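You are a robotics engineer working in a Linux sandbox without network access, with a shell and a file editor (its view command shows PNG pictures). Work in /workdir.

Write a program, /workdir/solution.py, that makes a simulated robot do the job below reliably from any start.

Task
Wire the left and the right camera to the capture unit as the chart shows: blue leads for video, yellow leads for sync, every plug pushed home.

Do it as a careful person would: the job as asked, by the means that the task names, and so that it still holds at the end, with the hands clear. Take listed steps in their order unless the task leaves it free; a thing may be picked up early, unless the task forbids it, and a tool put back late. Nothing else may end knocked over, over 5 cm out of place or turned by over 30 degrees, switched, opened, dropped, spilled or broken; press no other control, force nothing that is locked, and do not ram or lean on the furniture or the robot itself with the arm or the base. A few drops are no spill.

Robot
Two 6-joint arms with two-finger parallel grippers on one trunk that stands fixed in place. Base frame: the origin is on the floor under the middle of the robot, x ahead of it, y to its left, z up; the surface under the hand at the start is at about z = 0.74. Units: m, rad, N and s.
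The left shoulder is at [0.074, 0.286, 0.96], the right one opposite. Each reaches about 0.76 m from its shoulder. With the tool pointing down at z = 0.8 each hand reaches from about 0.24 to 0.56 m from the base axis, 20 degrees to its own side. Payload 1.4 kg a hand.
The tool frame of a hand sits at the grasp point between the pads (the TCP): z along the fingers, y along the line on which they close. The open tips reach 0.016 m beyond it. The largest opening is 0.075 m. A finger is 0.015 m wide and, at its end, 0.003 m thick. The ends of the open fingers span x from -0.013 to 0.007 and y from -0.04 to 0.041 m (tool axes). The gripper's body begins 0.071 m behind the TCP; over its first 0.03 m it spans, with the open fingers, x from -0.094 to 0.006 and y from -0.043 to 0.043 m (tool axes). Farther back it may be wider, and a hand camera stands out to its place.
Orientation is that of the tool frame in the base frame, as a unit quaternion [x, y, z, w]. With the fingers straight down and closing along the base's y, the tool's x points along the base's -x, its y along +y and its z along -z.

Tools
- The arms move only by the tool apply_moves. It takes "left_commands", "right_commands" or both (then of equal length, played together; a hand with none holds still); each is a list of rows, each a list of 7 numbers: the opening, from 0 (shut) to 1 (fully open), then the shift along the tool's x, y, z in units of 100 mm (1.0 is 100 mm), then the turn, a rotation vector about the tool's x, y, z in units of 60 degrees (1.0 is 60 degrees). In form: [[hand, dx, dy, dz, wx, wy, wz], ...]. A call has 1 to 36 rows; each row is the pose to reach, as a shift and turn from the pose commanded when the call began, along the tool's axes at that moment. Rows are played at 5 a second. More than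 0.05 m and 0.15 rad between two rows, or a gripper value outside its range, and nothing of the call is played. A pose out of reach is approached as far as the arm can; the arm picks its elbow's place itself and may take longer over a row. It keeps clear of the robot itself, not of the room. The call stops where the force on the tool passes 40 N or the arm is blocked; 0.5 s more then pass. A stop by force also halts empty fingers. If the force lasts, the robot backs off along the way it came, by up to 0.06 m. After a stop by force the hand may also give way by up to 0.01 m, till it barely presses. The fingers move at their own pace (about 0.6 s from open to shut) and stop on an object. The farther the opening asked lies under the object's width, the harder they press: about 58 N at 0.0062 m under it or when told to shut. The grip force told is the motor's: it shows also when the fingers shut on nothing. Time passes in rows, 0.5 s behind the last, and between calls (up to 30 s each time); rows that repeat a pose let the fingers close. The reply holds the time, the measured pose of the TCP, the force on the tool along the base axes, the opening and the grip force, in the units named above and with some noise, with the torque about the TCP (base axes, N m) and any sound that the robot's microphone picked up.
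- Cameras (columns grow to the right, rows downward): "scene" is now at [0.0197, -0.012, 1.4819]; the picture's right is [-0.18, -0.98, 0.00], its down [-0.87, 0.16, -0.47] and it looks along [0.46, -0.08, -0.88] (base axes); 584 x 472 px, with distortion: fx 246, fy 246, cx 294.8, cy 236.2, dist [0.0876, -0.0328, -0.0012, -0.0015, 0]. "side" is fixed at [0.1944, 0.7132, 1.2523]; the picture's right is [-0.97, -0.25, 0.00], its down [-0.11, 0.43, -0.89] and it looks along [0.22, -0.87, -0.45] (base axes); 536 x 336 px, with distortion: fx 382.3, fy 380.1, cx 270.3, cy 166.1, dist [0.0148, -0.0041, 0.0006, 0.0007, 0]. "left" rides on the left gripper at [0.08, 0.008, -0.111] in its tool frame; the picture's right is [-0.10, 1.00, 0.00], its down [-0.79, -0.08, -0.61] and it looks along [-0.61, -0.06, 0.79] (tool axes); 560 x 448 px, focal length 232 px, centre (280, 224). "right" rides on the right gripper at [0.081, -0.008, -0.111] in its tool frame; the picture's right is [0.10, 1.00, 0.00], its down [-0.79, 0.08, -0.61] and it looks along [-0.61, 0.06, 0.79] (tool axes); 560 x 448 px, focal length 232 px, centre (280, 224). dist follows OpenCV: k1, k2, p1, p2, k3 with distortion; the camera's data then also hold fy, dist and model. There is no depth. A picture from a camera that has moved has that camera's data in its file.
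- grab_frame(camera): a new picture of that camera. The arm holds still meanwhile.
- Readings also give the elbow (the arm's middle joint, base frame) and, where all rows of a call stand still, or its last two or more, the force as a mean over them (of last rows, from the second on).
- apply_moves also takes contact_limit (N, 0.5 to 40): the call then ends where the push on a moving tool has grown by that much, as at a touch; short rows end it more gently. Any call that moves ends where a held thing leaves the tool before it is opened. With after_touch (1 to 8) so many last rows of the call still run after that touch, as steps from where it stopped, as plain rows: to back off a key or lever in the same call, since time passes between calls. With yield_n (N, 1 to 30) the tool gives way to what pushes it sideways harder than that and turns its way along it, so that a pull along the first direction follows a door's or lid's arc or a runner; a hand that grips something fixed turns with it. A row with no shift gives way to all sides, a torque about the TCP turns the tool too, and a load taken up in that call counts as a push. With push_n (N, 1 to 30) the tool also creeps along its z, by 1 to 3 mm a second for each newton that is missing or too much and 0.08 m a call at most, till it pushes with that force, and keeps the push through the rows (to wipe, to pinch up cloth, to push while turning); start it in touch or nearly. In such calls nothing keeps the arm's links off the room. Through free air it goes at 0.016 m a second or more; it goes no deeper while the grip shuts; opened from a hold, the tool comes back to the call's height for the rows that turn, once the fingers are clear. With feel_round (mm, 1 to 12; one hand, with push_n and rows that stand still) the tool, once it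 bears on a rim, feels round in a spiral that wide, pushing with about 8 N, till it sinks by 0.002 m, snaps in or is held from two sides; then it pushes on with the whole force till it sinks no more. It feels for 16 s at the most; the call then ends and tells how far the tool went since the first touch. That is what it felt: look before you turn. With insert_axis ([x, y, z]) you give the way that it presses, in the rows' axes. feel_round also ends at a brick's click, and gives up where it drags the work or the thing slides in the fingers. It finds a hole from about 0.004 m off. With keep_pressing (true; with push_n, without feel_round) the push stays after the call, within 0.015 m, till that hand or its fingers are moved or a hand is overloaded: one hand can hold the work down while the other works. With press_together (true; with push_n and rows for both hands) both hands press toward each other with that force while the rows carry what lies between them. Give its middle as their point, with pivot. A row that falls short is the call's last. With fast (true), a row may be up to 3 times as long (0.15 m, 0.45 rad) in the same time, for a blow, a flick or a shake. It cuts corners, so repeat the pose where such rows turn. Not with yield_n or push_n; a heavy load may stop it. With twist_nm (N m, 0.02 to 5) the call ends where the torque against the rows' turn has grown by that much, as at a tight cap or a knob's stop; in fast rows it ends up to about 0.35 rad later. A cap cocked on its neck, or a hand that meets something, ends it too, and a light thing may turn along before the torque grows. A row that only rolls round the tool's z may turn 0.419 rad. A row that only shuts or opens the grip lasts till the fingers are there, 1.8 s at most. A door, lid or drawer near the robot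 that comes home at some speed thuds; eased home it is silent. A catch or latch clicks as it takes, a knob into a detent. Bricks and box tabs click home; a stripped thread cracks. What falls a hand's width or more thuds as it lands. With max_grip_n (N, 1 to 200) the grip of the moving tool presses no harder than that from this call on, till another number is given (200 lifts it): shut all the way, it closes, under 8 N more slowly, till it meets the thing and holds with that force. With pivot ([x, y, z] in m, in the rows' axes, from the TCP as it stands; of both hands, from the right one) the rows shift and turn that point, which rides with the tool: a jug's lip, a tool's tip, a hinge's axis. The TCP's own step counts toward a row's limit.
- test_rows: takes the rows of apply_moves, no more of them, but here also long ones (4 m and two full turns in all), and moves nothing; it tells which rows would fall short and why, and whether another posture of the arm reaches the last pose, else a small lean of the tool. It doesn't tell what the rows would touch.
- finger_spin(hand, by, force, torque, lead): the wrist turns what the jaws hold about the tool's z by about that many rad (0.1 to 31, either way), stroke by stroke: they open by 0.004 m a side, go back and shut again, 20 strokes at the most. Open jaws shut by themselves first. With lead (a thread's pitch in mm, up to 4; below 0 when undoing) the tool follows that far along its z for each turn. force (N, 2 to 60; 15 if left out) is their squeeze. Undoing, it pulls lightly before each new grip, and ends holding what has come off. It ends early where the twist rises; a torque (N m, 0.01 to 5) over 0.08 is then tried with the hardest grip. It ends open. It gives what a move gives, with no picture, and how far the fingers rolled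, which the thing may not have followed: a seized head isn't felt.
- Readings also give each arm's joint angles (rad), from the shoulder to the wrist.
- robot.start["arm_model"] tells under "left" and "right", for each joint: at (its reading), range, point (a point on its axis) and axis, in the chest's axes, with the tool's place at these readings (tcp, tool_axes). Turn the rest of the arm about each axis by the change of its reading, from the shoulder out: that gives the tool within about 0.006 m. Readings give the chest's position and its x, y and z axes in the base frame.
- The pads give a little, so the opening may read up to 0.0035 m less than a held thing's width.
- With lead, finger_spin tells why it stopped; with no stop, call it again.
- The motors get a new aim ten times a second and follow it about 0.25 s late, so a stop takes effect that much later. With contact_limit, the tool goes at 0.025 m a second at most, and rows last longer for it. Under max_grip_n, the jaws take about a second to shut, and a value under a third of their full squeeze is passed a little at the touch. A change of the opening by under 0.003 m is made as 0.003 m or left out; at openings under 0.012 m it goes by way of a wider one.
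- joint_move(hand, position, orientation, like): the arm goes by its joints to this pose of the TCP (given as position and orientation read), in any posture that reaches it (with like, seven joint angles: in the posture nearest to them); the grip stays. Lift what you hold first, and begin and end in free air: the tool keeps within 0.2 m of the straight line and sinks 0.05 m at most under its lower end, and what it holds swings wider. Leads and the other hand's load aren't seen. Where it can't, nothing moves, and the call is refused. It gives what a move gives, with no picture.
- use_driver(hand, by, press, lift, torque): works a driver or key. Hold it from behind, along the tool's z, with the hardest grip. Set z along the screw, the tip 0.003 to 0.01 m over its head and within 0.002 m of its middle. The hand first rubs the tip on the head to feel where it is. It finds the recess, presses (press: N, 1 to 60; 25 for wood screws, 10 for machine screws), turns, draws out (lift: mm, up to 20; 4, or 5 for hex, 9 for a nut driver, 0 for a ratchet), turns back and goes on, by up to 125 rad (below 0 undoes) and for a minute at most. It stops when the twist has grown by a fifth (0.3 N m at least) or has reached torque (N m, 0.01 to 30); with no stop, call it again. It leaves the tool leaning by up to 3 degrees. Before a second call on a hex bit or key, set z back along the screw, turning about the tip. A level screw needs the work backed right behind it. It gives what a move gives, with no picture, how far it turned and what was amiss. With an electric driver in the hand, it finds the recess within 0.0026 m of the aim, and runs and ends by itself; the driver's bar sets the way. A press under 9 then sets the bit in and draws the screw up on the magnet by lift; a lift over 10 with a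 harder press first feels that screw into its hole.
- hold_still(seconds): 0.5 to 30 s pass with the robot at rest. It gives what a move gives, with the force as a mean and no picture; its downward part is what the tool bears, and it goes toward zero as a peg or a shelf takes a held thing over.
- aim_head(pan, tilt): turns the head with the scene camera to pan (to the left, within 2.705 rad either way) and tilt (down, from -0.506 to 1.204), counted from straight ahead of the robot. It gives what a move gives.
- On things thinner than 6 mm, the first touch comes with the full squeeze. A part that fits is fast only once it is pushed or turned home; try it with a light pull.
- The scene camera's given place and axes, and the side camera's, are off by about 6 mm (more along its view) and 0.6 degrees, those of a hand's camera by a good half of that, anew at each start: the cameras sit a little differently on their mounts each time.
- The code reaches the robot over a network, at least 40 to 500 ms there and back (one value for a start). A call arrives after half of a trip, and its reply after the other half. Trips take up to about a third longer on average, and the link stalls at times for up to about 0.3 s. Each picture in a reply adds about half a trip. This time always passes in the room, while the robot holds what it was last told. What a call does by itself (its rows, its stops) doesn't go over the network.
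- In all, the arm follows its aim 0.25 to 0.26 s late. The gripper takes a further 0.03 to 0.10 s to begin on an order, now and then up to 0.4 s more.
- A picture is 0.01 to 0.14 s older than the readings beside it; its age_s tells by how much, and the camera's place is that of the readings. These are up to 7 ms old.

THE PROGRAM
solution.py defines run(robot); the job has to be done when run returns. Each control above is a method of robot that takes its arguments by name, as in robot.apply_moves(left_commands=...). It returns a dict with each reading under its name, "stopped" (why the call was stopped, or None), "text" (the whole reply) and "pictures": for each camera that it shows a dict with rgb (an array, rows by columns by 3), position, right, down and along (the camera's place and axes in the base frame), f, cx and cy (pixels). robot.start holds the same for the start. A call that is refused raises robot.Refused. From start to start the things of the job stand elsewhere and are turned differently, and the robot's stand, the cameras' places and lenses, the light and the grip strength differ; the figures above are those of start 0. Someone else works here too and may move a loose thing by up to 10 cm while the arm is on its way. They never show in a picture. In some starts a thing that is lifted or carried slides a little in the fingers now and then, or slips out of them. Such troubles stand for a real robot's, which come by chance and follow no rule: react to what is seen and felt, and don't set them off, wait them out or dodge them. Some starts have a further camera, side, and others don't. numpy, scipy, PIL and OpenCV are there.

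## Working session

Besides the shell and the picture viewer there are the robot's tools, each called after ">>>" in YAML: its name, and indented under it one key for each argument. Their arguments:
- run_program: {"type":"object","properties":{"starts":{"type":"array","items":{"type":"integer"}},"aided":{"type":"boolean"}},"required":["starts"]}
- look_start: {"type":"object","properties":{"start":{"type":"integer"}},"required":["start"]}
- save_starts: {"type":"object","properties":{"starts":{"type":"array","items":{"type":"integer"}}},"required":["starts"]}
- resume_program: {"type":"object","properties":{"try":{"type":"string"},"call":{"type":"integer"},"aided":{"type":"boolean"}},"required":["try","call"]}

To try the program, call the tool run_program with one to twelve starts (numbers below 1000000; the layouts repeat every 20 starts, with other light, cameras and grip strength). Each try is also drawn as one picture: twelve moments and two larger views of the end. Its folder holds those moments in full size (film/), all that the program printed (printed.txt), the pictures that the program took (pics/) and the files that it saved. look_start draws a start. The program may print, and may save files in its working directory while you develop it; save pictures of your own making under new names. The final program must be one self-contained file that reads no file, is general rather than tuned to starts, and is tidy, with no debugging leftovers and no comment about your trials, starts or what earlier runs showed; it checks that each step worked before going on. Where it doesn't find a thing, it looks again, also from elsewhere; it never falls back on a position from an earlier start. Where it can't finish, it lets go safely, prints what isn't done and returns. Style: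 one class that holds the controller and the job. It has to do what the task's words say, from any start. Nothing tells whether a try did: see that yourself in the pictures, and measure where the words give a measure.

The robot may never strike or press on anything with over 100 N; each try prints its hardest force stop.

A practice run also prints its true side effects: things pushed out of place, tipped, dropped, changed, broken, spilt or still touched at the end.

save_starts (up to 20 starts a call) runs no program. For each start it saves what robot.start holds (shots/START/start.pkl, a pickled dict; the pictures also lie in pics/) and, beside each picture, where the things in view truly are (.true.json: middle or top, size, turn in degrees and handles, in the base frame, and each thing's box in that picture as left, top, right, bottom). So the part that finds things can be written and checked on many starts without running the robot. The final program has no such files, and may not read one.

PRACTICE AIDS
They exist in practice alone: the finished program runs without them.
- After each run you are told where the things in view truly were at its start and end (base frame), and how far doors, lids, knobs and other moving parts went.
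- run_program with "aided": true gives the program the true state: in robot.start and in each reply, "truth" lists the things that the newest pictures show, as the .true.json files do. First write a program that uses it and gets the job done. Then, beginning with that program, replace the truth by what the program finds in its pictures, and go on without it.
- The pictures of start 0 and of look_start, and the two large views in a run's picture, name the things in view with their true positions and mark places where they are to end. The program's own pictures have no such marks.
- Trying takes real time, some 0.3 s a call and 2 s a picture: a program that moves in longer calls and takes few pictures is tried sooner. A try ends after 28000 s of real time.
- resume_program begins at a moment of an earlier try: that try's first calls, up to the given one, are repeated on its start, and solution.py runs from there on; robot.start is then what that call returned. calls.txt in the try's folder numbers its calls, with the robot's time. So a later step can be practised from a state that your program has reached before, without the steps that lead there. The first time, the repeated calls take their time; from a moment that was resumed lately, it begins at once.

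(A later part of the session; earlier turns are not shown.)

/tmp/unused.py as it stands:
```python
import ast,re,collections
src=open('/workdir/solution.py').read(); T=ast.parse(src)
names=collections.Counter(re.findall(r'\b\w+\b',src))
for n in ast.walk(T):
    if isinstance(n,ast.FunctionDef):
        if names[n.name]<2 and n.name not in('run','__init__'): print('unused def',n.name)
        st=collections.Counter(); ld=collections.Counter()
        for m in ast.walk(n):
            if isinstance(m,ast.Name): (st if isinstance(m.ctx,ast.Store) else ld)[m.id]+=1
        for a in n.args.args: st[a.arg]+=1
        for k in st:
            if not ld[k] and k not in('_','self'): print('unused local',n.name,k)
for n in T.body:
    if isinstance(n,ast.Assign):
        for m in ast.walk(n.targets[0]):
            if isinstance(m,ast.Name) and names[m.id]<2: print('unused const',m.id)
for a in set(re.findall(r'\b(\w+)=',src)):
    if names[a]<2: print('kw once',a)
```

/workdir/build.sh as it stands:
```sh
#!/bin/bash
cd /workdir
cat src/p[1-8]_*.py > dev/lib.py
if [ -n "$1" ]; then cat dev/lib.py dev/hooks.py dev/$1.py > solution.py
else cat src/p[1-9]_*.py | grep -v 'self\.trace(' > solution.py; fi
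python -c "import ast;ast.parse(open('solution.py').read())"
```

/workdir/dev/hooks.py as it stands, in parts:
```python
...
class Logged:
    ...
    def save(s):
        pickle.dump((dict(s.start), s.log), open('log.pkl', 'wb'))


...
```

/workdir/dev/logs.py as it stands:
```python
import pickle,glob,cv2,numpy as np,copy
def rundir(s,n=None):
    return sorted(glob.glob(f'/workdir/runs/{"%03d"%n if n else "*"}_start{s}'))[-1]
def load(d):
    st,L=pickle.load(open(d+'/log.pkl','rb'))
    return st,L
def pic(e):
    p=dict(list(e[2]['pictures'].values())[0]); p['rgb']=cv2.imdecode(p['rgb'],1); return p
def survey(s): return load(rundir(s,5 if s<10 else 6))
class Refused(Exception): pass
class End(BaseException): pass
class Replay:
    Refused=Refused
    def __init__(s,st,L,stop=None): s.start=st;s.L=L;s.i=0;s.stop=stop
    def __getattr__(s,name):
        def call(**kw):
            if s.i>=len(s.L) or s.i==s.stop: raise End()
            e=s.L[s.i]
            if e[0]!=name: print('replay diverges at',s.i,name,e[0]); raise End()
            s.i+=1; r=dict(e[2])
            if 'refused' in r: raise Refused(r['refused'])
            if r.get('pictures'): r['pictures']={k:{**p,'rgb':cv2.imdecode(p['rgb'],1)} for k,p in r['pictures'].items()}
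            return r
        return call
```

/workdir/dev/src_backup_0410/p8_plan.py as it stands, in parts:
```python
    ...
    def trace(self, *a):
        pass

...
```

>>> run_program:
  starts: [2016]
  aided: true

```text
start 2016: the program ran to its end; ended at 812 s after 347 calls; force stops 0; side effects: none; picture: runs/039_start2016/film.png
truly, at the start (base frame, m): video lead middle [0.292, -0.057, 0.743]; video plug middle [0.312, 0.191, 0.747], turned -5.0 degrees; video plug middle [0.271, -0.304, 0.747], turned 175.0 degrees; sync lead middle [0.383, -0.158, 0.743]; sync plug middle [0.375, 0.103, 0.747], turned 2.0 degrees; sync plug middle [0.391, -0.419, 0.747], turned -178.0 degrees; video lead middle [0.403, 0.031, 0.743]; video plug middle [0.405, 0.28, 0.747], turned -1.0 degrees; video plug middle [0.409, -0.217, 0.747], turned -176.0 degrees; sync lead middle [0.472, 0.073, 0.743]; sync plug middle [0.479, 0.334, 0.747], turned -2.0 degrees; sync plug middle [0.463, -0.188, 0.747], turned 178.0 degrees
truly, at the end (base frame, m): video lead middle [0.406, -0.156, 0.773]; video plug middle [0.523, -0.034, 0.795], turned -90.0 degrees; video plug middle [0.522, -0.282, 0.8], turned -90.0 degrees; sync lead middle [0.393, -0.226, 0.768]; sync plug middle [0.523, -0.138, 0.795], turned -90.0 degrees; sync plug middle [0.523, -0.318, 0.8], turned -90.0 degrees; video lead middle [0.403, 0.103, 0.769]; video plug middle [0.523, 0.198, 0.8], turned -90.0 degrees; video plug middle [0.522, 0.018, 0.795], turned -90.0 degrees; sync lead middle [0.403, 0.038, 0.766]; sync plug middle [0.523, 0.162, 0.8], turned -90.0 degrees; sync plug middle [0.523, -0.086, 0.795], turned -90.0 degrees
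seated 8 surveys 11
```

```bash
cd /workdir && grep -h "mount\|held" runs/039_start2016/trace.txt | cut -c1-120
```

```text
4 mount 0.8846 [4.  3.  5.7 1.6 5.6 2.1]
6 mount 0.9154 [ 0.5 -4.1 -3.2 -2.2  0.   0.8]
38 held 37 0.7255 [-1.   0.1 -1.1 -1.  20.1 -3.7] [7.]
43 held 37 0.7255 [ 0.5 -0.1 -1.6 -0.2 11.3 -5.4] [8.3]
67 held 32 0.7111 [ 1.1  0.2 -1.2 -1.1  6.6  3.9] [8.4]
72 held 32 0.7111 [ 2.6  0.3 -1.7 -2.5 -6.7  2.8] [9.5]
96 held 49 0.7538 [ 0.1 -0.1 -1.4 -3.9 -9.4 -5.8] [7.3]
101 held 48 0.7385 [-1.1  0.  -1.  -7.7  1.6 -4. ] [6.3]
145 held 52 0.8814 [  0.4   0.1  -0.9  -8.1 -28.2  -0.6] [6.6]
150 held 44 0.7333 [ -0.8   0.1  -0.6 -10.6 -25.7   0.5] [5.4]
174 held 32 0.6957 [-0.6  0.1 -0.8 -1.4  1.4  1.2] [6.8]
179 held 39 0.8298 [  1.2   0.2  -1.2  -2.2 -17.1   0. ] [8.]
226 held 34 0.7234 [  1.3   0.1   5.1  -1.1 -56.6 -12.2] [5.]
231 held 32 0.7111 [  4.2   0.1   4.4  -0.7  -9.6 -18.4] [9.4]
257 held 53 0.8833 [-2.6  0.3 -1.1 -5.5 -6.1  2.7] [4.8]
262 held 50 0.8333 [  1.5   0.5  -1.8  -6.5 -61.3  -2.4] [7.2]
272 held 53 0.8833 [  1.4   0.5  -1.9 -10.1 -56.3  -2.9] [7.3]
281 held 54 0.9 [  1.    0.5  -2.   -7.5 -37.6  -2.3] [7.5]
286 held 53 0.8833 [  2.3   0.6  -2.2  -9.4 -62.9  -3.7] [8.1]
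326 held 50 0.8621 [  2.4   0.3  -1.6  -9.4 -16.1   1.5] [9.]
331 held 39 0.6724 [ 1.   0.1 -1.2 -9.7 -4.2 -0.1] [7.9]
```

```bash
cd /workdir && ./build.sh && awk 'length>120' solution.py; python /tmp/unused.py | grep -v "^kw once"; grep -n "self.trace(\|truth\|pickle\|imwrite" solution.py; cp solution.py dev/final_candidate_c.py; md5sum solution.py; diff solution.py dev/final_candidate_b.py | grep '^<'
```

```text
6a451865c931b81e8fac65cda336d4d4  solution.py
< def fit_fingers(view, mount, width, step):
<     """The fingers' outline fitted from places a step apart; the fit's pose is the tool's, in the camera's frame."""
<     outline = edges_outline(view, finger_edges(width))
<     return max((fit_outline(view, outline, inverse(mount), spread(0.003, 0.35), [10, 8, 5, 3, 2, 2], np.r_[at, 0, 0, 0])
<                 for at in product((0, -step, step), repeat=3)), key=lambda fit: fit.hits)
< 
< 
< FRESH_LOOKS = 12          # looks in a row that lead to no grip
< PATIENCE = 20             # grips in a row that bring no plug home; each one drags the leads about a little
<     def view_in(self, arm, reply):
<         view = new_view(reply["pictures"][arm.hand], arm.gains)
<     def look(self, arm):
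<         return self.view_in(arm, self.robot.grab_frame(camera=arm.hand))
< 
<     def measure_mount(self, arm):
<         """Find how the camera sits on the hand by the outline of the open fingers."""
<         for place, step in (((0.30, 0.30, 0.99), 0.005), ((0.33, 0.36, 0.90), 0.01), ((0.30, 0.24, 0.92), 0.015)):
<             view = self.view_from(arm, place, 0)
<             view.hidden[:] = 0
<             fit = fit_fingers(view, nominal_mount(arm.hand), arm.width, step)
<             if fit.share > 0.65:
<                 arm.mount = inverse(fit.pose)
<                 return
<         raise Setback(f"the {arm.hand} camera does not make out the fingers")
<             self.measure_mount(arm)
<             arm.gains = colour_gains(self.view_in(arm, self.robot.start))
<                 if len(self.tried) >= PATIENCE or (len(self.depths) == len(SOCKETS) and not self.faults()):
<                 if setbacks >= FRESH_LOOKS:
<                     break
```

>>> run_program:
  starts: [4000,4001,4002,4003,4004,4005,4006,4007,4008,4009]

```text
start 4000: the program ran to its end; ended at 835 s after 335 calls; force stops 0; side effects: none; picture: runs/040_start4000/film.png
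truly, at the start (base frame, m): video lead middle [0.243, -0.04, 0.743]; video plug middle [0.263, 0.208, 0.747], turned -5.0 degrees; video plug middle [0.222, -0.288, 0.747], turned 175.0 degrees; sync lead middle [0.395, -0.036, 0.743]; sync plug middle [0.367, 0.223, 0.747], turned 4.0 degrees; sync plug middle [0.423, -0.295, 0.747], turned -175.0 degrees; video lead middle [0.325, -0.03, 0.743]; video plug middle [0.333, 0.219, 0.747], turned -2.0 degrees; video plug middle [0.316, -0.278, 0.747], turned 178.0 degrees; sync lead middle [0.401, -0.11, 0.746]; sync plug middle [0.411, 0.151, 0.747], turned 177.0 degrees; sync plug middle [0.401, -0.371, 0.747], turned 1.0 degrees
truly, at the end (base frame, m): video lead middle [0.357, -0.203, 0.77]; video plug middle [0.472, -0.084, 0.795], turned -90.0 degrees; video plug middle [0.472, -0.332, 0.8], turned -90.0 degrees; sync lead middle [0.353, -0.008, 0.765]; sync plug middle [0.473, 0.112, 0.8], turned -90.0 degrees; sync plug middle [0.473, -0.136, 0.795], turned -90.0 degrees; video lead middle [0.37, 0.02, 0.769]; video plug middle [0.473, 0.148, 0.8], turned -90.0 degrees; video plug middle [0.472, -0.032, 0.795], turned -90.0 degrees; sync lead middle [0.384, -0.212, 0.778]; sync plug middle [0.473, -0.188, 0.795], turned 89.0 degrees; sync plug middle [0.473, -0.368, 0.8], turned 89.0 degrees

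start 4001: the program ran to its end; ended at 768 s after 317 calls; force stops 0; side effects: none; picture: runs/040_start4001/film.png
truly, at the start (base frame, m): video lead middle [0.241, 0.099, 0.743]; video plug middle [0.233, 0.348, 0.747], turned 2.0 degrees; video plug middle [0.249, -0.149, 0.747], turned -178.0 degrees; sync lead middle [0.298, 0.073, 0.743]; sync plug middle [0.294, 0.334, 0.747], turned 1.0 degrees; sync plug middle [0.302, -0.188, 0.747], turned -179.0 degrees; video lead middle [0.444, 0.109, 0.743]; video plug middle [0.435, 0.357, 0.747], turned 3.0 degrees; video plug middle [0.45, -0.139, 0.747], turned -178.0 degrees; sync lead middle [0.392, 0.003, 0.743]; sync plug middle [0.394, 0.263, 0.747], turned 8.0 degrees; sync plug middle [0.361, -0.256, 0.747], turned 173.0 degrees
truly, at the end (base frame, m): video lead middle [0.357, -0.055, 0.769]; video plug middle [0.473, 0.066, 0.795], turned -90.0 degrees; video plug middle [0.472, -0.182, 0.8], turned -90.0 degrees; sync lead middle [0.351, 0.143, 0.767]; sync plug middle [0.473, 0.262, 0.8], turned -90.0 degrees; sync plug middle [0.473, 0.014, 0.795], turned -90.0 degrees; video lead middle [0.379, 0.156, 0.774]; video plug middle [0.473, 0.298, 0.8], turned -90.0 degrees; video plug middle [0.473, 0.118, 0.795], turned -90.0 degrees; sync lead middle [0.375, -0.076, 0.767]; sync plug middle [0.473, -0.038, 0.795], turned -90.0 degrees; sync plug middle [0.473, -0.218, 0.8], turned -91.0 degrees

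start 4002: the program ran to its end; ended at 812 s after 311 calls; force stops 0; side effects: none; picture: runs/040_start4002/film.png
truly, at the start (base frame, m): video lead middle [0.232, 0.036, 0.743]; video plug middle [0.234, 0.285, 0.747], turned -1.0 degrees; video plug middle [0.229, -0.212, 0.747], turned 179.0 degrees; sync lead middle [0.427, 0.208, 0.748]; sync plug middle [0.422, 0.469, 0.747], turned 5.0 degrees; sync plug middle [0.405, -0.052, 0.747], turned 178.0 degrees; video lead middle [0.342, 0.139, 0.743]; video plug middle [0.342, 0.387, 0.747], turned -3.0 degrees; video plug middle [0.344, -0.109, 0.747], turned -180.0 degrees; sync lead middle [0.443, 0.042, 0.743]; sync plug middle [0.35, 0.281, 0.747], turned 32.0 degrees; sync plug middle [0.499, -0.21, 0.747], turned -163.0 degrees
truly, at the end (base frame, m): video lead middle [0.357, -0.005, 0.769]; video plug middle [0.473, 0.116, 0.795], turned -90.0 degrees; video plug middle [0.472, -0.132, 0.8], turned -90.0 degrees; sync lead middle [0.349, 0.186, 0.768]; sync plug middle [0.473, 0.312, 0.8], turned -104.0 degrees; sync plug middle [0.473, 0.064, 0.795], turned 90.0 degrees; video lead middle [0.379, 0.204, 0.78]; video plug middle [0.473, 0.348, 0.8], turned -90.0 degrees; video plug middle [0.473, 0.168, 0.795], turned -90.0 degrees; sync lead middle [0.373, -0.028, 0.769]; sync plug middle [0.473, 0.012, 0.795], turned -91.0 degrees; sync plug middle [0.473, -0.168, 0.8], turned -90.0 degrees

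start 4003: the program ran to its end; ended at 877 s after 358 calls; force stops 0; side effects: none; picture: runs/040_start4003/film.png
truly, at the start (base frame, m): video lead middle [0.224, -0.095, 0.743]; video plug middle [0.229, 0.154, 0.747], turned -1.0 degrees; video plug middle [0.22, -0.343, 0.747], turned 179.0 degrees; sync lead middle [0.296, -0.171, 0.743]; sync plug middle [0.318, 0.088, 0.747], turned 6.0 degrees; sync plug middle [0.233, -0.423, 0.747], turned 165.0 degrees; video lead middle [0.388, -0.021, 0.744]; video plug middle [0.432, 0.223, 0.747], turned -5.0 degrees; video plug middle [0.33, -0.262, 0.747], turned 169.0 degrees; sync lead middle [0.4, -0.007, 0.744]; sync plug middle [0.383, 0.254, 0.747], turned -174.0 degrees; sync plug middle [0.413, -0.267, 0.747], turned 3.0 degrees
truly, at the end (base frame, m): video lead middle [0.355, -0.204, 0.775]; video plug middle [0.472, -0.084, 0.795], turned -90.0 degrees; video plug middle [0.472, -0.332, 0.8], turned -90.0 degrees; sync lead middle [0.344, -0.275, 0.768]; sync plug middle [0.473, -0.188, 0.795], turned -90.0 degrees; sync plug middle [0.473, -0.368, 0.8], turned -90.0 degrees; video lead middle [0.352, 0.06, 0.768]; video plug middle [0.473, 0.148, 0.8], turned -90.0 degrees; video plug middle [0.473, -0.032, 0.795], turned -90.0 degrees; sync lead middle [0.349, -0.01, 0.771]; sync plug middle [0.473, 0.112, 0.8], turned 90.0 degrees; sync plug middle [0.473, -0.136, 0.795], turned 90.0 degrees

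start 4004: the program ran to its end; ended at 919 s after 377 calls; force stops 0; side effects: none; picture: runs/040_start4004/film.png
truly, at the start (base frame, m): video lead middle [0.284, -0.131, 0.744]; video plug middle [0.247, 0.112, 0.747], turned 4.0 degrees; video plug middle [0.329, -0.374, 0.747], turned -170.0 degrees; sync lead middle [0.283, -0.14, 0.743]; sync plug middle [0.308, 0.12, 0.747], turned -1.0 degrees; sync plug middle [0.252, -0.4, 0.747], turned 174.0 degrees; video lead middle [0.339, 0.116, 0.743]; video plug middle [0.331, 0.364, 0.747], turned 2.0 degrees; video plug middle [0.353, -0.133, 0.747], turned -174.0 degrees; sync lead middle [0.367, -0.002, 0.743]; sync plug middle [0.406, 0.256, 0.747], turned -9.0 degrees; sync plug middle [0.327, -0.26, 0.747], turned 171.0 degrees
truly, at the end (base frame, m): video lead middle [0.357, -0.114, 0.767]; video plug middle [0.472, 0.016, 0.795], turned -90.0 degrees; video plug middle [0.472, -0.232, 0.8], turned -90.0 degrees; sync lead middle [0.351, 0.093, 0.769]; sync plug middle [0.473, 0.212, 0.8], turned -90.0 degrees; sync plug middle [0.473, -0.036, 0.795], turned -90.0 degrees; video lead middle [0.378, 0.105, 0.777]; video plug middle [0.473, 0.248, 0.8], turned -90.0 degrees; video plug middle [0.473, 0.067, 0.795], turned -90.0 degrees; sync lead middle [0.373, -0.128, 0.767]; sync plug middle [0.473, -0.088, 0.795], turned -91.0 degrees; sync plug middle [0.473, -0.268, 0.8], turned -90.0 degrees
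Setback: the fingers did not close on the plug as they should
Setback: the plug has slid in the fingers

start 4005: the program ran to its end; ended at 705 s after 283 calls; force stops 0; side effects: none; picture: runs/040_start4005/film.png
truly, at the start (base frame, m): video lead middle [0.294, 0.138, 0.743]; video plug middle [0.304, 0.386, 0.747], turned -2.0 degrees; video plug middle [0.285, -0.111, 0.747], turned 178.0 degrees; sync lead middle [0.453, 0.162, 0.744]; sync plug middle [0.388, 0.414, 0.747], turned 12.0 degrees; sync plug middle [0.51, -0.092, 0.747], turned -169.0 degrees; video lead middle [0.418, 0.029, 0.744]; video plug middle [0.479, 0.266, 0.748], turned -25.0 degrees; video plug middle [0.409, -0.219, 0.747], turned -178.0 degrees; sync lead middle [0.494, 0.194, 0.743]; sync plug middle [0.511, 0.447, 0.747], turned 13.0 degrees; sync plug middle [0.44, -0.057, 0.747], turned 175.0 degrees
truly, at the end (base frame, m): video lead middle [0.4, 0.266, 0.769]; video plug middle [0.523, 0.348, 0.8], turned -90.0 degrees; video plug middle [0.523, 0.168, 0.795], turned -90.0 degrees; sync lead middle [0.434, -0.008, 0.776]; sync plug middle [0.523, 0.012, 0.795], turned 90.0 degrees; sync plug middle [0.523, -0.168, 0.8], turned 88.0 degrees; video lead middle [0.411, -0.006, 0.764]; video plug middle [0.523, 0.116, 0.795], turned -90.0 degrees; video plug middle [0.522, -0.132, 0.8], turned -90.0 degrees; sync lead middle [0.431, 0.14, 0.774]; sync plug middle [0.523, 0.311, 0.8], turned -89.0 degrees; sync plug middle [0.523, 0.063, 0.795], turned -89.0 degrees

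start 4006: the program ran to its end; ended at 907 s after 374 calls; force stops 0; side effects: none; picture: runs/040_start4006/film.png
truly, at the start (base frame, m): video lead middle [0.395, 0.055, 0.743]; video plug middle [0.343, 0.296, 0.747], turned 8.0 degrees; video plug middle [0.426, -0.187, 0.749], turned 178.0 degrees; sync lead middle [0.288, -0.043, 0.743]; sync plug middle [0.311, 0.217, 0.747], turned -5.0 degrees; sync plug middle [0.265, -0.303, 0.747], turned 175.0 degrees; video lead middle [0.404, -0.102, 0.744]; video plug middle [0.456, 0.141, 0.747], turned -12.0 degrees; video plug middle [0.354, -0.345, 0.747], turned 169.0 degrees; sync lead middle [0.436, -0.04, 0.745]; sync plug middle [0.408, 0.217, 0.747], turned 5.0 degrees; sync plug middle [0.429, -0.298, 0.747], turned 173.0 degrees
truly, at the end (base frame, m): video lead middle [0.371, 0.065, 0.768]; video plug middle [0.473, 0.198, 0.8], turned -90.0 degrees; video plug middle [0.473, 0.018, 0.795], turned -90.0 degrees; sync lead middle [0.343, -0.224, 0.768]; sync plug middle [0.473, -0.138, 0.795], turned -90.0 degrees; sync plug middle [0.473, -0.318, 0.8], turned -90.0 degrees; video lead middle [0.366, -0.137, 0.768]; video plug middle [0.473, -0.034, 0.795], turned -90.0 degrees; video plug middle [0.472, -0.282, 0.8], turned -90.0 degrees; sync lead middle [0.366, 0.034, 0.776]; sync plug middle [0.473, 0.162, 0.8], turned -90.0 degrees; sync plug middle [0.473, -0.086, 0.795], turned -90.0 degrees
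Setback: the fingers do not land beside the plug
Setback: the fingers did not close on the plug as they should
Setback: the fingers do not land beside the plug

start 4007: the program ran to its end; ended at 663 s after 281 calls; force stops 0; side effects: none; picture: runs/040_start4007/film.png
truly, at the start (base frame, m): video lead middle [0.334, -0.065, 0.744]; video plug middle [0.271, 0.173, 0.747], turned 6.0 degrees; video plug middle [0.384, -0.303, 0.747], turned -179.0 degrees; sync lead middle [0.346, -0.039, 0.743]; sync plug middle [0.349, 0.22, 0.747], turned 4.0 degrees; sync plug middle [0.315, -0.295, 0.747], turned 177.0 degrees; video lead middle [0.396, 0.031, 0.743]; video plug middle [0.392, 0.28, 0.747], turned 1.0 degrees; video plug middle [0.398, -0.217, 0.747], turned -179.0 degrees; sync lead middle [0.497, -0.059, 0.743]; sync plug middle [0.503, 0.202, 0.747], turned -1.0 degrees; sync plug middle [0.491, -0.32, 0.747], turned 179.0 degrees
truly, at the end (base frame, m): video lead middle [0.407, -0.054, 0.769]; video plug middle [0.522, 0.066, 0.795], turned -90.0 degrees; video plug middle [0.522, -0.182, 0.8], turned -90.0 degrees; sync lead middle [0.4, 0.142, 0.769]; sync plug middle [0.523, 0.262, 0.8], turned -90.0 degrees; sync plug middle [0.523, 0.014, 0.795], turned -90.0 degrees; video lead middle [0.416, 0.176, 0.767]; video plug middle [0.523, 0.298, 0.8], turned -90.0 degrees; video plug middle [0.522, 0.118, 0.795], turned -90.0 degrees; sync lead middle [0.44, -0.056, 0.777]; sync plug middle [0.523, -0.038, 0.795], turned -91.0 degrees; sync plug middle [0.523, -0.217, 0.8], turned -91.0 degrees

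start 4008: the program ran to its end; ended at 704 s after 307 calls; force stops 0; side effects: none; picture: runs/040_start4008/film.png
truly, at the start (base frame, m): video lead middle [0.29, 0.163, 0.743]; video plug middle [0.304, 0.411, 0.747], turned -3.0 degrees; video plug middle [0.276, -0.085, 0.747], turned 177.0 degrees; sync lead middle [0.333, 0.014, 0.743]; sync plug middle [0.351, 0.274, 0.747], turned -4.0 degrees; sync plug middle [0.313, -0.247, 0.747], turned 176.0 degrees; video lead middle [0.386, -0.068, 0.743]; video plug middle [0.376, 0.18, 0.747], turned 2.0 degrees; video plug middle [0.394, -0.317, 0.747], turned -178.0 degrees; sync lead middle [0.488, 0.053, 0.743]; sync plug middle [0.492, 0.314, 0.747], turned -1.0 degrees; sync plug middle [0.483, -0.207, 0.747], turned 179.0 degrees
truly, at the end (base frame, m): video lead middle [0.402, 0.22, 0.77]; video plug middle [0.522, 0.298, 0.8], turned -90.0 degrees; video plug middle [0.522, 0.118, 0.795], turned -90.0 degrees; sync lead middle [0.401, 0.139, 0.768]; sync plug middle [0.523, 0.262, 0.8], turned -90.0 degrees; sync plug middle [0.523, 0.014, 0.795], turned -90.0 degrees; video lead middle [0.408, -0.058, 0.77]; video plug middle [0.522, 0.066, 0.795], turned -90.0 degrees; video plug middle [0.522, -0.182, 0.8], turned -90.0 degrees; sync lead middle [0.395, -0.13, 0.767]; sync plug middle [0.523, -0.038, 0.795], turned -90.0 degrees; sync plug middle [0.523, -0.218, 0.8], turned -90.0 degrees

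start 4009: the program ran to its end; ended at 711 s after 316 calls; force stops 0; side effects: none; picture: runs/040_start4009/film.png
truly, at the start (base frame, m): video lead middle [0.303, 0.078, 0.746]; video plug middle [0.332, 0.323, 0.747], turned -5.0 degrees; video plug middle [0.258, -0.165, 0.747], turned 164.0 degrees; sync lead middle [0.32, -0.063, 0.744]; sync plug middle [0.288, 0.195, 0.747], turned 12.0 degrees; sync plug middle [0.345, -0.322, 0.747], turned -173.0 degrees; video lead middle [0.395, -0.147, 0.744]; video plug middle [0.327, 0.092, 0.747], turned 16.0 degrees; video plug middle [0.458, -0.387, 0.747], turned -165.0 degrees; sync lead middle [0.399, -0.046, 0.743]; sync plug middle [0.416, 0.214, 0.747], turned -4.0 degrees; sync plug middle [0.381, -0.305, 0.747], turned 180.0 degrees
truly, at the end (base frame, m): video lead middle [0.35, 0.161, 0.769]; video plug middle [0.473, 0.248, 0.8], turned -90.0 degrees; video plug middle [0.473, 0.068, 0.795], turned -90.0 degrees; sync lead middle [0.35, 0.095, 0.769]; sync plug middle [0.473, 0.212, 0.8], turned -90.0 degrees; sync plug middle [0.473, -0.036, 0.795], turned -90.0 degrees; video lead middle [0.359, -0.107, 0.767]; video plug middle [0.473, 0.016, 0.795], turned -90.0 degrees; video plug middle [0.472, -0.232, 0.8], turned -91.0 degrees; sync lead middle [0.348, -0.169, 0.765]; sync plug middle [0.473, -0.088, 0.795], turned -91.0 degrees; sync plug middle [0.473, -0.268, 0.8], turned -90.0 degrees
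```

```bash
cd /workdir && python - <<'E'
from PIL import Image
import glob, os
f=sorted(glob.glob('runs/040_start4002/pics/*_left.png'),key=lambda p:int(os.path.basename(p).split('_')[0]))[-2]
Image.open(f).crop((60,60,460,240)).resize((1000,450),Image.BICUBIC).save('view/last4002.png')
E
```

```text
(no output)
```

View /workdir/view/last4002.png

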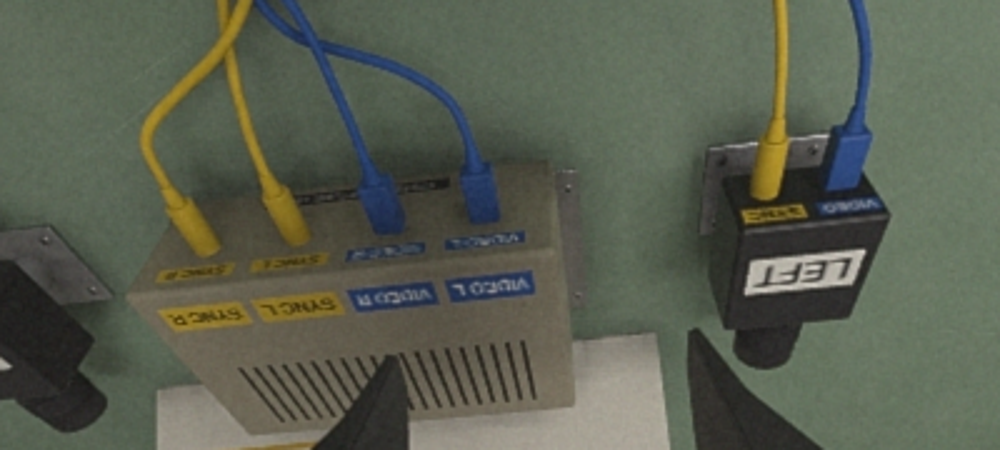

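>>> run_program:
  starts: [4010,4011,4012,4013,4014,4015,4016,4017,4018,4019]

```text
start 4010: the program ran to its end; ended at 857 s after 352 calls; force stops 0; side effects: none; picture: runs/041_start4010/film.png
truly, at the start (base frame, m): video lead middle [0.398, 0.004, 0.743]; video plug middle [0.423, 0.251, 0.747], turned -6.0 degrees; video plug middle [0.373, -0.243, 0.747], turned 174.0 degrees; sync lead middle [0.333, 0.076, 0.743]; sync plug middle [0.356, 0.336, 0.747], turned -5.0 degrees; sync plug middle [0.309, -0.184, 0.747], turned 175.0 degrees; video lead middle [0.486, -0.047, 0.743]; video plug middle [0.51, 0.201, 0.747], turned -6.0 degrees; video plug middle [0.46, -0.294, 0.747], turned 174.0 degrees; sync lead middle [0.466, 0.05, 0.743]; sync plug middle [0.518, 0.306, 0.747], turned -11.0 degrees; sync plug middle [0.414, -0.205, 0.747], turned 169.0 degrees
truly, at the end (base frame, m): video lead middle [0.403, 0.278, 0.768]; video plug middle [0.522, 0.348, 0.799], turned -90.0 degrees; video plug middle [0.523, 0.168, 0.795], turned -90.0 degrees; sync lead middle [0.401, 0.191, 0.768]; sync plug middle [0.523, 0.312, 0.8], turned -90.0 degrees; sync plug middle [0.523, 0.064, 0.795], turned -90.0 degrees; video lead middle [0.41, -0.007, 0.767]; video plug middle [0.523, 0.116, 0.795], turned -90.0 degrees; video plug middle [0.522, -0.132, 0.8], turned -90.0 degrees; sync lead middle [0.395, -0.079, 0.767]; sync plug middle [0.523, 0.012, 0.795], turned -90.0 degrees; sync plug middle [0.523, -0.168, 0.8], turned -90.0 degrees

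start 4011: the program ran to its end; ended at 864 s after 368 calls; force stops 0; side effects: none; picture: runs/041_start4011/film.png
truly, at the start (base frame, m): video lead middle [0.233, -0.178, 0.743]; video plug middle [0.223, 0.07, 0.747], turned 2.0 degrees; video plug middle [0.244, -0.426, 0.747], turned -178.0 degrees; sync lead middle [0.393, -0.031, 0.743]; sync plug middle [0.418, 0.228, 0.747], turned 1.0 degrees; sync plug middle [0.369, -0.292, 0.747], turned 175.0 degrees; video lead middle [0.426, -0.183, 0.743]; video plug middle [0.477, 0.059, 0.747], turned -8.0 degrees; video plug middle [0.362, -0.421, 0.747], turned 169.0 degrees; sync lead middle [0.391, -0.036, 0.745]; sync plug middle [0.357, 0.222, 0.747], turned 3.0 degrees; sync plug middle [0.438, -0.293, 0.748], turned -171.0 degrees
truly, at the end (base frame, m): video lead middle [0.35, 0.066, 0.769]; video plug middle [0.473, 0.148, 0.8], turned -90.0 degrees; video plug middle [0.473, -0.032, 0.795], turned -90.0 degrees; sync lead middle [0.354, -0.024, 0.769]; sync plug middle [0.473, 0.112, 0.8], turned -90.0 degrees; sync plug middle [0.473, -0.136, 0.795], turned -90.0 degrees; video lead middle [0.356, -0.211, 0.776]; video plug middle [0.472, -0.084, 0.795], turned -90.0 degrees; video plug middle [0.472, -0.332, 0.8], turned -90.0 degrees; sync lead middle [0.356, -0.238, 0.773]; sync plug middle [0.473, -0.188, 0.795], turned 90.0 degrees; sync plug middle [0.473, -0.368, 0.8], turned 89.0 degrees
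Setback: the fingers did not close on the plug as they should

start 4012: the program ran to its end; ended at 759 s after 341 calls; force stops 0; side effects: none; picture: runs/041_start4012/film.png
truly, at the start (base frame, m): video lead middle [0.242, -0.055, 0.743]; video plug middle [0.246, 0.193, 0.747], turned -1.0 degrees; video plug middle [0.239, -0.304, 0.747], turned 179.0 degrees; sync lead middle [0.341, 0.084, 0.743]; sync plug middle [0.328, 0.345, 0.747], turned 4.0 degrees; sync plug middle [0.336, -0.176, 0.747], turned 177.0 degrees; video lead middle [0.464, 0.067, 0.743]; video plug middle [0.488, 0.314, 0.747], turned -6.0 degrees; video plug middle [0.439, -0.18, 0.747], turned 174.0 degrees; sync lead middle [0.395, -0.053, 0.743]; sync plug middle [0.429, 0.206, 0.747], turned -8.0 degrees; sync plug middle [0.359, -0.311, 0.747], turned 173.0 degrees
truly, at the end (base frame, m): video lead middle [0.349, 0.166, 0.769]; video plug middle [0.473, 0.248, 0.8], turned -90.0 degrees; video plug middle [0.473, 0.068, 0.795], turned -90.0 degrees; sync lead middle [0.351, 0.091, 0.768]; sync plug middle [0.473, 0.212, 0.8], turned -90.0 degrees; sync plug middle [0.473, -0.036, 0.795], turned -90.0 degrees; video lead middle [0.359, -0.104, 0.767]; video plug middle [0.472, 0.016, 0.795], turned -90.0 degrees; video plug middle [0.472, -0.232, 0.8], turned -91.0 degrees; sync lead middle [0.348, -0.172, 0.766]; sync plug middle [0.473, -0.088, 0.795], turned -90.0 degrees; sync plug middle [0.473, -0.268, 0.8], turned -90.0 degrees

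start 4013: the program ran to its end; ended at 826 s after 351 calls; force stops 0; side effects: none; picture: runs/041_start4013/film.png
truly, at the start (base frame, m): video lead middle [0.238, -0.053, 0.743]; video plug middle [0.259, 0.194, 0.747], turned -5.0 degrees; video plug middle [0.216, -0.301, 0.747], turned 175.0 degrees; sync lead middle [0.307, 0.009, 0.743]; sync plug middle [0.297, 0.27, 0.747], turned 2.0 degrees; sync plug middle [0.317, -0.251, 0.747], turned -178.0 degrees; video lead middle [0.408, -0.089, 0.743]; video plug middle [0.36, 0.154, 0.747], turned 11.0 degrees; video plug middle [0.456, -0.333, 0.747], turned -169.0 degrees; sync lead middle [0.407, 0.068, 0.743]; sync plug middle [0.352, 0.324, 0.747], turned 12.0 degrees; sync plug middle [0.46, -0.187, 0.747], turned -168.0 degrees
truly, at the end (base frame, m): video lead middle [0.35, 0.216, 0.769]; video plug middle [0.473, 0.298, 0.8], turned -90.0 degrees; video plug middle [0.473, 0.118, 0.795], turned -90.0 degrees; sync lead middle [0.343, -0.124, 0.768]; sync plug middle [0.473, -0.038, 0.795], turned -90.0 degrees; sync plug middle [0.473, -0.218, 0.8], turned -90.0 degrees; video lead middle [0.359, -0.057, 0.767]; video plug middle [0.473, 0.066, 0.795], turned -90.0 degrees; video plug middle [0.472, -0.182, 0.8], turned -90.0 degrees; sync lead middle [0.353, 0.136, 0.765]; sync plug middle [0.473, 0.262, 0.8], turned -90.0 degrees; sync plug middle [0.473, 0.014, 0.795], turned -90.0 degrees

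start 4014: the program ran to its end; ended at 673 s after 290 calls; force stops 0; side effects: none; picture: runs/041_start4014/film.png
truly, at the start (base frame, m): video lead middle [0.304, 0.058, 0.743]; video plug middle [0.283, 0.306, 0.747], turned 5.0 degrees; video plug middle [0.325, -0.19, 0.747], turned -175.0 degrees; sync lead middle [0.458, 0.082, 0.745]; sync plug middle [0.441, 0.336, 0.747], turned -9.0 degrees; sync plug middle [0.464, -0.173, 0.747], turned 168.0 degrees; video lead middle [0.439, 0.088, 0.743]; video plug middle [0.49, 0.332, 0.747], turned -11.0 degrees; video plug middle [0.39, -0.156, 0.747], turned 169.0 degrees; sync lead middle [0.511, -0.11, 0.743]; sync plug middle [0.475, 0.148, 0.747], turned 8.0 degrees; sync plug middle [0.547, -0.369, 0.747], turned -172.0 degrees
truly, at the end (base frame, m): video lead middle [0.406, -0.106, 0.769]; video plug middle [0.522, 0.016, 0.795], turned -90.0 degrees; video plug middle [0.522, -0.232, 0.8], turned -90.0 degrees; sync lead middle [0.405, 0.078, 0.766]; sync plug middle [0.523, 0.212, 0.8], turned -90.0 degrees; sync plug middle [0.523, -0.036, 0.795], turned -89.0 degrees; video lead middle [0.401, 0.16, 0.768]; video plug middle [0.523, 0.248, 0.8], turned -90.0 degrees; video plug middle [0.523, 0.068, 0.795], turned -90.0 degrees; sync lead middle [0.407, -0.148, 0.766]; sync plug middle [0.523, -0.088, 0.795], turned -91.0 degrees; sync plug middle [0.523, -0.268, 0.8], turned -90.0 degrees

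start 4015: the program ran to its end; ended at 815 s after 318 calls; force stops 0; side effects: none; picture: runs/041_start4015/film.png
truly, at the start (base frame, m): video lead middle [0.344, 0.015, 0.744]; video plug middle [0.38, 0.261, 0.747], turned -4.0 degrees; video plug middle [0.301, -0.23, 0.747], turned 173.0 degrees; sync lead middle [0.329, -0.005, 0.743]; sync plug middle [0.323, 0.255, 0.747], turned -2.0 degrees; sync plug middle [0.334, -0.265, 0.747], turned 178.0 degrees; video lead middle [0.43, -0.228, 0.743]; video plug middle [0.486, 0.014, 0.747], turned -13.0 degrees; video plug middle [0.372, -0.47, 0.747], turned 167.0 degrees; sync lead middle [0.442, -0.004, 0.743]; sync plug middle [0.484, 0.25, 0.747], turned -7.0 degrees; sync plug middle [0.334, -0.233, 0.755], turned 139.0 degrees
truly, at the end (base frame, m): video lead middle [0.399, 0.065, 0.769]; video plug middle [0.523, 0.148, 0.8], turned -90.0 degrees; video plug middle [0.522, -0.032, 0.795], turned -90.0 degrees; sync lead middle [0.393, -0.275, 0.768]; sync plug middle [0.523, -0.188, 0.795], turned -90.0 degrees; sync plug middle [0.523, -0.368, 0.8], turned -90.0 degrees; video lead middle [0.41, -0.206, 0.767]; video plug middle [0.522, -0.084, 0.795], turned -90.0 degrees; video plug middle [0.522, -0.332, 0.8], turned -90.0 degrees; sync lead middle [0.402, -0.013, 0.767]; sync plug middle [0.523, 0.112, 0.8], turned -90.0 degrees; sync plug middle [0.523, -0.136, 0.795], turned -90.0 degrees

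start 4016: the program ran to its end; ended at 812 s after 319 calls; force stops 0; side effects: none; picture: runs/041_start4016/film.png
truly, at the start (base frame, m): video lead middle [0.292, -0.057, 0.743]; video plug middle [0.312, 0.191, 0.747], turned -5.0 degrees; video plug middle [0.271, -0.304, 0.747], turned 175.0 degrees; sync lead middle [0.383, -0.158, 0.743]; sync plug middle [0.375, 0.103, 0.747], turned 2.0 degrees; sync plug middle [0.391, -0.419, 0.747], turned -178.0 degrees; video lead middle [0.403, 0.031, 0.743]; video plug middle [0.405, 0.28, 0.747], turned -1.0 degrees; video plug middle [0.409, -0.217, 0.747], turned -176.0 degrees; sync lead middle [0.472, 0.073, 0.743]; sync plug middle [0.479, 0.334, 0.747], turned -2.0 degrees; sync plug middle [0.463, -0.188, 0.747], turned 178.0 degrees
truly, at the end (base frame, m): video lead middle [0.406, -0.155, 0.773]; video plug middle [0.523, -0.034, 0.795], turned -90.0 degrees; video plug middle [0.522, -0.282, 0.8], turned -90.0 degrees; sync lead middle [0.393, -0.225, 0.769]; sync plug middle [0.523, -0.138, 0.795], turned -90.0 degrees; sync plug middle [0.523, -0.318, 0.8], turned -90.0 degrees; video lead middle [0.403, 0.103, 0.768]; video plug middle [0.522, 0.198, 0.8], turned -90.0 degrees; video plug middle [0.523, 0.018, 0.795], turned -90.0 degrees; sync lead middle [0.403, 0.037, 0.766]; sync plug middle [0.523, 0.162, 0.8], turned -90.0 degrees; sync plug middle [0.523, -0.086, 0.795], turned -90.0 degrees

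start 4017: the program ran to its end; ended at 667 s after 285 calls; force stops 0; side effects: none; picture: runs/041_start4017/film.png
truly, at the start (base frame, m): video lead middle [0.266, -0.094, 0.743]; video plug middle [0.261, 0.154, 0.747], turned 1.0 degrees; video plug middle [0.271, -0.343, 0.747], turned -179.0 degrees; sync lead middle [0.451, -0.07, 0.743]; sync plug middle [0.389, 0.183, 0.747], turned 13.0 degrees; sync plug middle [0.506, -0.325, 0.747], turned -173.0 degrees; video lead middle [0.484, -0.129, 0.745]; video plug middle [0.525, 0.114, 0.747], turned 1.0 degrees; video plug middle [0.4, -0.361, 0.747], turned 158.0 degrees; sync lead middle [0.465, -0.036, 0.744]; sync plug middle [0.447, 0.215, 0.747], turned 23.0 degrees; sync plug middle [0.461, -0.288, 0.747], turned -166.0 degrees
truly, at the end (base frame, m): video lead middle [0.4, 0.066, 0.769]; video plug middle [0.523, 0.148, 0.8], turned -90.0 degrees; video plug middle [0.522, -0.032, 0.795], turned -90.0 degrees; sync lead middle [0.396, -0.251, 0.772]; sync plug middle [0.523, -0.188, 0.795], turned -90.0 degrees; sync plug middle [0.523, -0.368, 0.8], turned 90.0 degrees; video lead middle [0.409, -0.215, 0.772]; video plug middle [0.522, -0.084, 0.795], turned -90.0 degrees; video plug middle [0.522, -0.332, 0.8], turned -90.0 degrees; sync lead middle [0.403, -0.014, 0.766]; sync plug middle [0.523, 0.112, 0.8], turned -90.0 degrees; sync plug middle [0.523, -0.136, 0.795], turned -90.0 degrees

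start 4018: the program ran to its end; ended at 729 s after 311 calls; force stops 0; side effects: none; picture: runs/041_start4018/film.png
truly, at the start (base frame, m): video lead middle [0.357, 0.044, 0.744]; video plug middle [0.344, 0.288, 0.747], turned 14.0 degrees; video plug middle [0.295, -0.19, 0.748], turned 154.0 degrees; sync lead middle [0.301, 0.021, 0.743]; sync plug middle [0.267, 0.278, 0.747], turned 1.0 degrees; sync plug middle [0.353, -0.234, 0.747], turned -171.0 degrees; video lead middle [0.479, 0.086, 0.743]; video plug middle [0.461, 0.334, 0.747], turned 4.0 degrees; video plug middle [0.495, -0.162, 0.747], turned -176.0 degrees; sync lead middle [0.421, 0.041, 0.743]; sync plug middle [0.422, 0.302, 0.747], turned 0.0 degrees; sync plug middle [0.419, -0.22, 0.747], turned 180.0 degrees
truly, at the end (base frame, m): video lead middle [0.408, -0.099, 0.768]; video plug middle [0.523, 0.016, 0.795], turned -90.0 degrees; video plug middle [0.522, -0.232, 0.8], turned -91.0 degrees; sync lead middle [0.393, -0.17, 0.769]; sync plug middle [0.523, -0.088, 0.795], turned -90.0 degrees; sync plug middle [0.523, -0.268, 0.8], turned -90.0 degrees; video lead middle [0.401, 0.16, 0.768]; video plug middle [0.522, 0.248, 0.8], turned -90.0 degrees; video plug middle [0.523, 0.068, 0.795], turned -90.0 degrees; sync lead middle [0.402, 0.087, 0.767]; sync plug middle [0.523, 0.212, 0.8], turned -90.0 degrees; sync plug middle [0.523, -0.036, 0.795], turned -90.0 degrees

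start 4019: the program ran to its end; ended at 1064 s after 426 calls; force stops 0; side effects: none; picture: runs/041_start4019/film.png
truly, at the start (base frame, m): video lead middle [0.231, 0.068, 0.743]; video plug middle [0.249, 0.316, 0.747], turned -4.0 degrees; video plug middle [0.213, -0.18, 0.747], turned 176.0 degrees; sync lead middle [0.416, 0.204, 0.743]; sync plug middle [0.391, 0.462, 0.747], turned 1.0 degrees; sync plug middle [0.49, -0.045, 0.747], turned -155.0 degrees; video lead middle [0.401, -0.032, 0.743]; video plug middle [0.431, 0.213, 0.747], turned -14.0 degrees; video plug middle [0.386, -0.28, 0.747], turned 177.0 degrees; sync lead middle [0.377, 0.122, 0.743]; sync plug middle [0.345, 0.381, 0.747], turned 7.0 degrees; sync plug middle [0.414, -0.135, 0.747], turned -168.0 degrees
truly, at the end (base frame, m): video lead middle [0.349, 0.265, 0.769]; video plug middle [0.472, 0.348, 0.8], turned -90.0 degrees; video plug middle [0.473, 0.168, 0.795], turned -90.0 degrees; sync lead middle [0.351, 0.192, 0.767]; sync plug middle [0.473, 0.312, 0.8], turned -90.0 degrees; sync plug middle [0.473, 0.064, 0.795], turned -90.0 degrees; video lead middle [0.36, -0.004, 0.764]; video plug middle [0.472, 0.116, 0.795], turned -90.0 degrees; video plug middle [0.471, -0.131, 0.799], turned -93.0 degrees; sync lead middle [0.344, -0.072, 0.769]; sync plug middle [0.473, 0.012, 0.795], turned -90.0 degrees; sync plug middle [0.473, -0.168, 0.8], turned -90.0 degrees
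Setback: a video plug lay on its side
Setback: a sync plug is not between the fingers
Setback: a sync plug is no longer where it was seen
```

```bash
cd /workdir && python - <<'E'
from PIL import Image, ImageDraw
import glob, os, json, numpy as np
W=Image.new('RGB',(1280,640))
for i,(d,y) in enumerate((('041_start4019',-0.132),('040_start4002',-0.132))):
    f=sorted(glob.glob('runs/%s/pics/*_right.png'%d),key=lambda p:int(os.path.basename(p).split('_')[0]))[-2]
    im=Image.open(f).convert('RGB').crop((240,90,400,250)).resize((640,640),Image.BICUBIC); ImageDraw.Draw(im).text((5,5),d,fill=(255,0,0)); W.paste(im,(640*i,0))
W.save('view/last4019.png')
E
md5sum solution.py runs/041_start4019/solution.py dev/final_candidate_c.py; grep -n "^import\|^from\|^class\|^def run" solution.py; sed -n 1,14p solution.py
```

```text
6a451865c931b81e8fac65cda336d4d4  solution.py
6a451865c931b81e8fac65cda336d4d4  runs/041_start4019/solution.py
6a451865c931b81e8fac65cda336d4d4  dev/final_candidate_c.py
7:from contextlib import suppress
8:from itertools import islice, product
9:from types import SimpleNamespace as Record
11:import cv2
12:import numpy as np
13:from scipy.spatial import cKDTree
868:class Setback(Exception):
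872:class Wiring:
1560:def run(robot):
"""Wire a stereo pair of cameras to its capture unit with four patch leads.

All seeing is done with the two hand cameras. The rig (unit and cameras) is the
reference: every picture that shows it also calibrates the arm that took it.
The joints are soft and sticky, so moves and pushes are planned joint by joint.
"""
from contextlib import suppress
from itertools import islice, product
from types import SimpleNamespace as Record

import cv2
import numpy as np
from scipy.spatial import cKDTree
```

View /workdir/view/last4019.png

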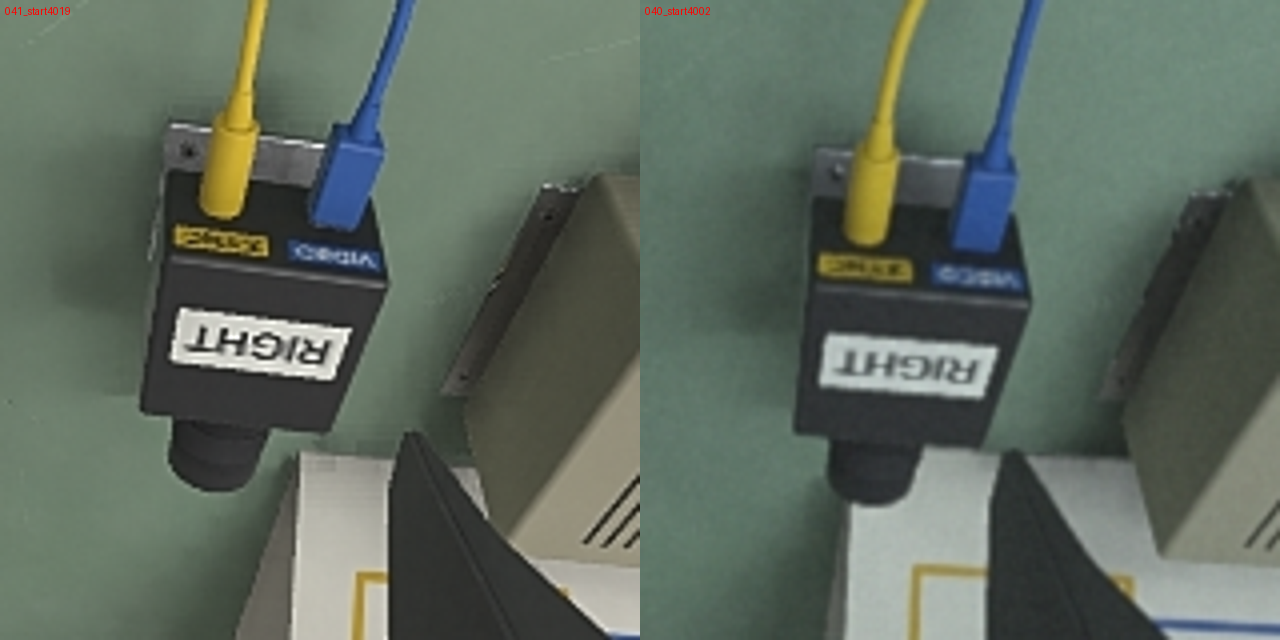

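```bash
cd /workdir/dev && cat > t54.py <<'E'
from logs import *
import re,os
rows=[]
for d in sorted(glob.glob('/workdir/runs/02[89]_start*')+glob.glob('/workdir/runs/03[349]_start*')):
    if not os.path.exists(d+'/log.pkl'): continue
    st,L=load(d); raw=[l for l in open(d+'/trace.txt').read().split('\n') if l]
    T=[(i,[t for t in e[2]['truth'] if 'plug' in t['name']]) for i,e in enumerate(L) if e[2].get('truth') and e[0]=='grab_frame']
    fin=[t for _,ts in T[-4:] for t in ts if t['centre'][2]>0.79]
    if not fin: continue
    x0=0.4725 if np.median([t['centre'][0] for t in fin])<0.5 else 0.5225
    seen=set()
    for t in fin:
        y=round(t['centre'][1]/0.004)
        if any(abs(y-o)<3 for o in seen): continue
        seen.add(y)
        hist=[(i,u) for i,ts in T for u in ts if abs(u['centre'][1]-t['centre'][1])<0.006 and abs(u['centre'][0]-x0)<0.006 and u['centre'][2]>0.785]
        dev=lambda u:(round((u['centre'][0]-x0)*1000,1),int((u['yaw']+180)%180-90),int(u['tilt']-90))
        first=hist[0][0]
        P=[l for l in raw if l.split()[1]=='push' and first-22<int(l.split()[0])<=first]
        rows.append((os.path.basename(d),t['name'],dev(hist[0][1]),dev(t),len(P),P[-1] if P else ''))
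print(len(rows))
from collections import Counter
for k in ('video','sync'):
    R=[r for r in rows if k in r[1]]
    print(k,'x',sorted(Counter(r[3][0] for r in R).items()),'yaw',sorted(Counter(r[3][1] for r in R).items()),'tilt',sorted(Counter(r[3][2] for r in R).items()))
for r in rows:
    if 'video' in r[1] and (r[3][0]<-1 or abs(r[3][1])>=2 or abs(r[3][2])>=3): print(r[0],r[2],r[3],r[4],re.sub(r'\s+',' ',r[5])[:80])
E
python t54.py
```

```text
376
video x [(-0.5, 90), (0.5, 98)] yaw [(-1, 2), (0, 174), (1, 11), (3, 1)] tilt [(-1, 7), (0, 157), (1, 23), (2, 1)]
sync x [(-0.5, 3), (0.5, 185)] yaw [(-5, 1), (-3, 2), (-2, 3), (-1, 29), (0, 143), (1, 9), (2, 1)] tilt [(0, 157), (1, 31)]
028_start24 (-0.5, 0, 2) (-0.5, 3, 1) 2 46 push 20 [12.9 -0.2 -0.4 1.8 -5.1 -4.7] True
```

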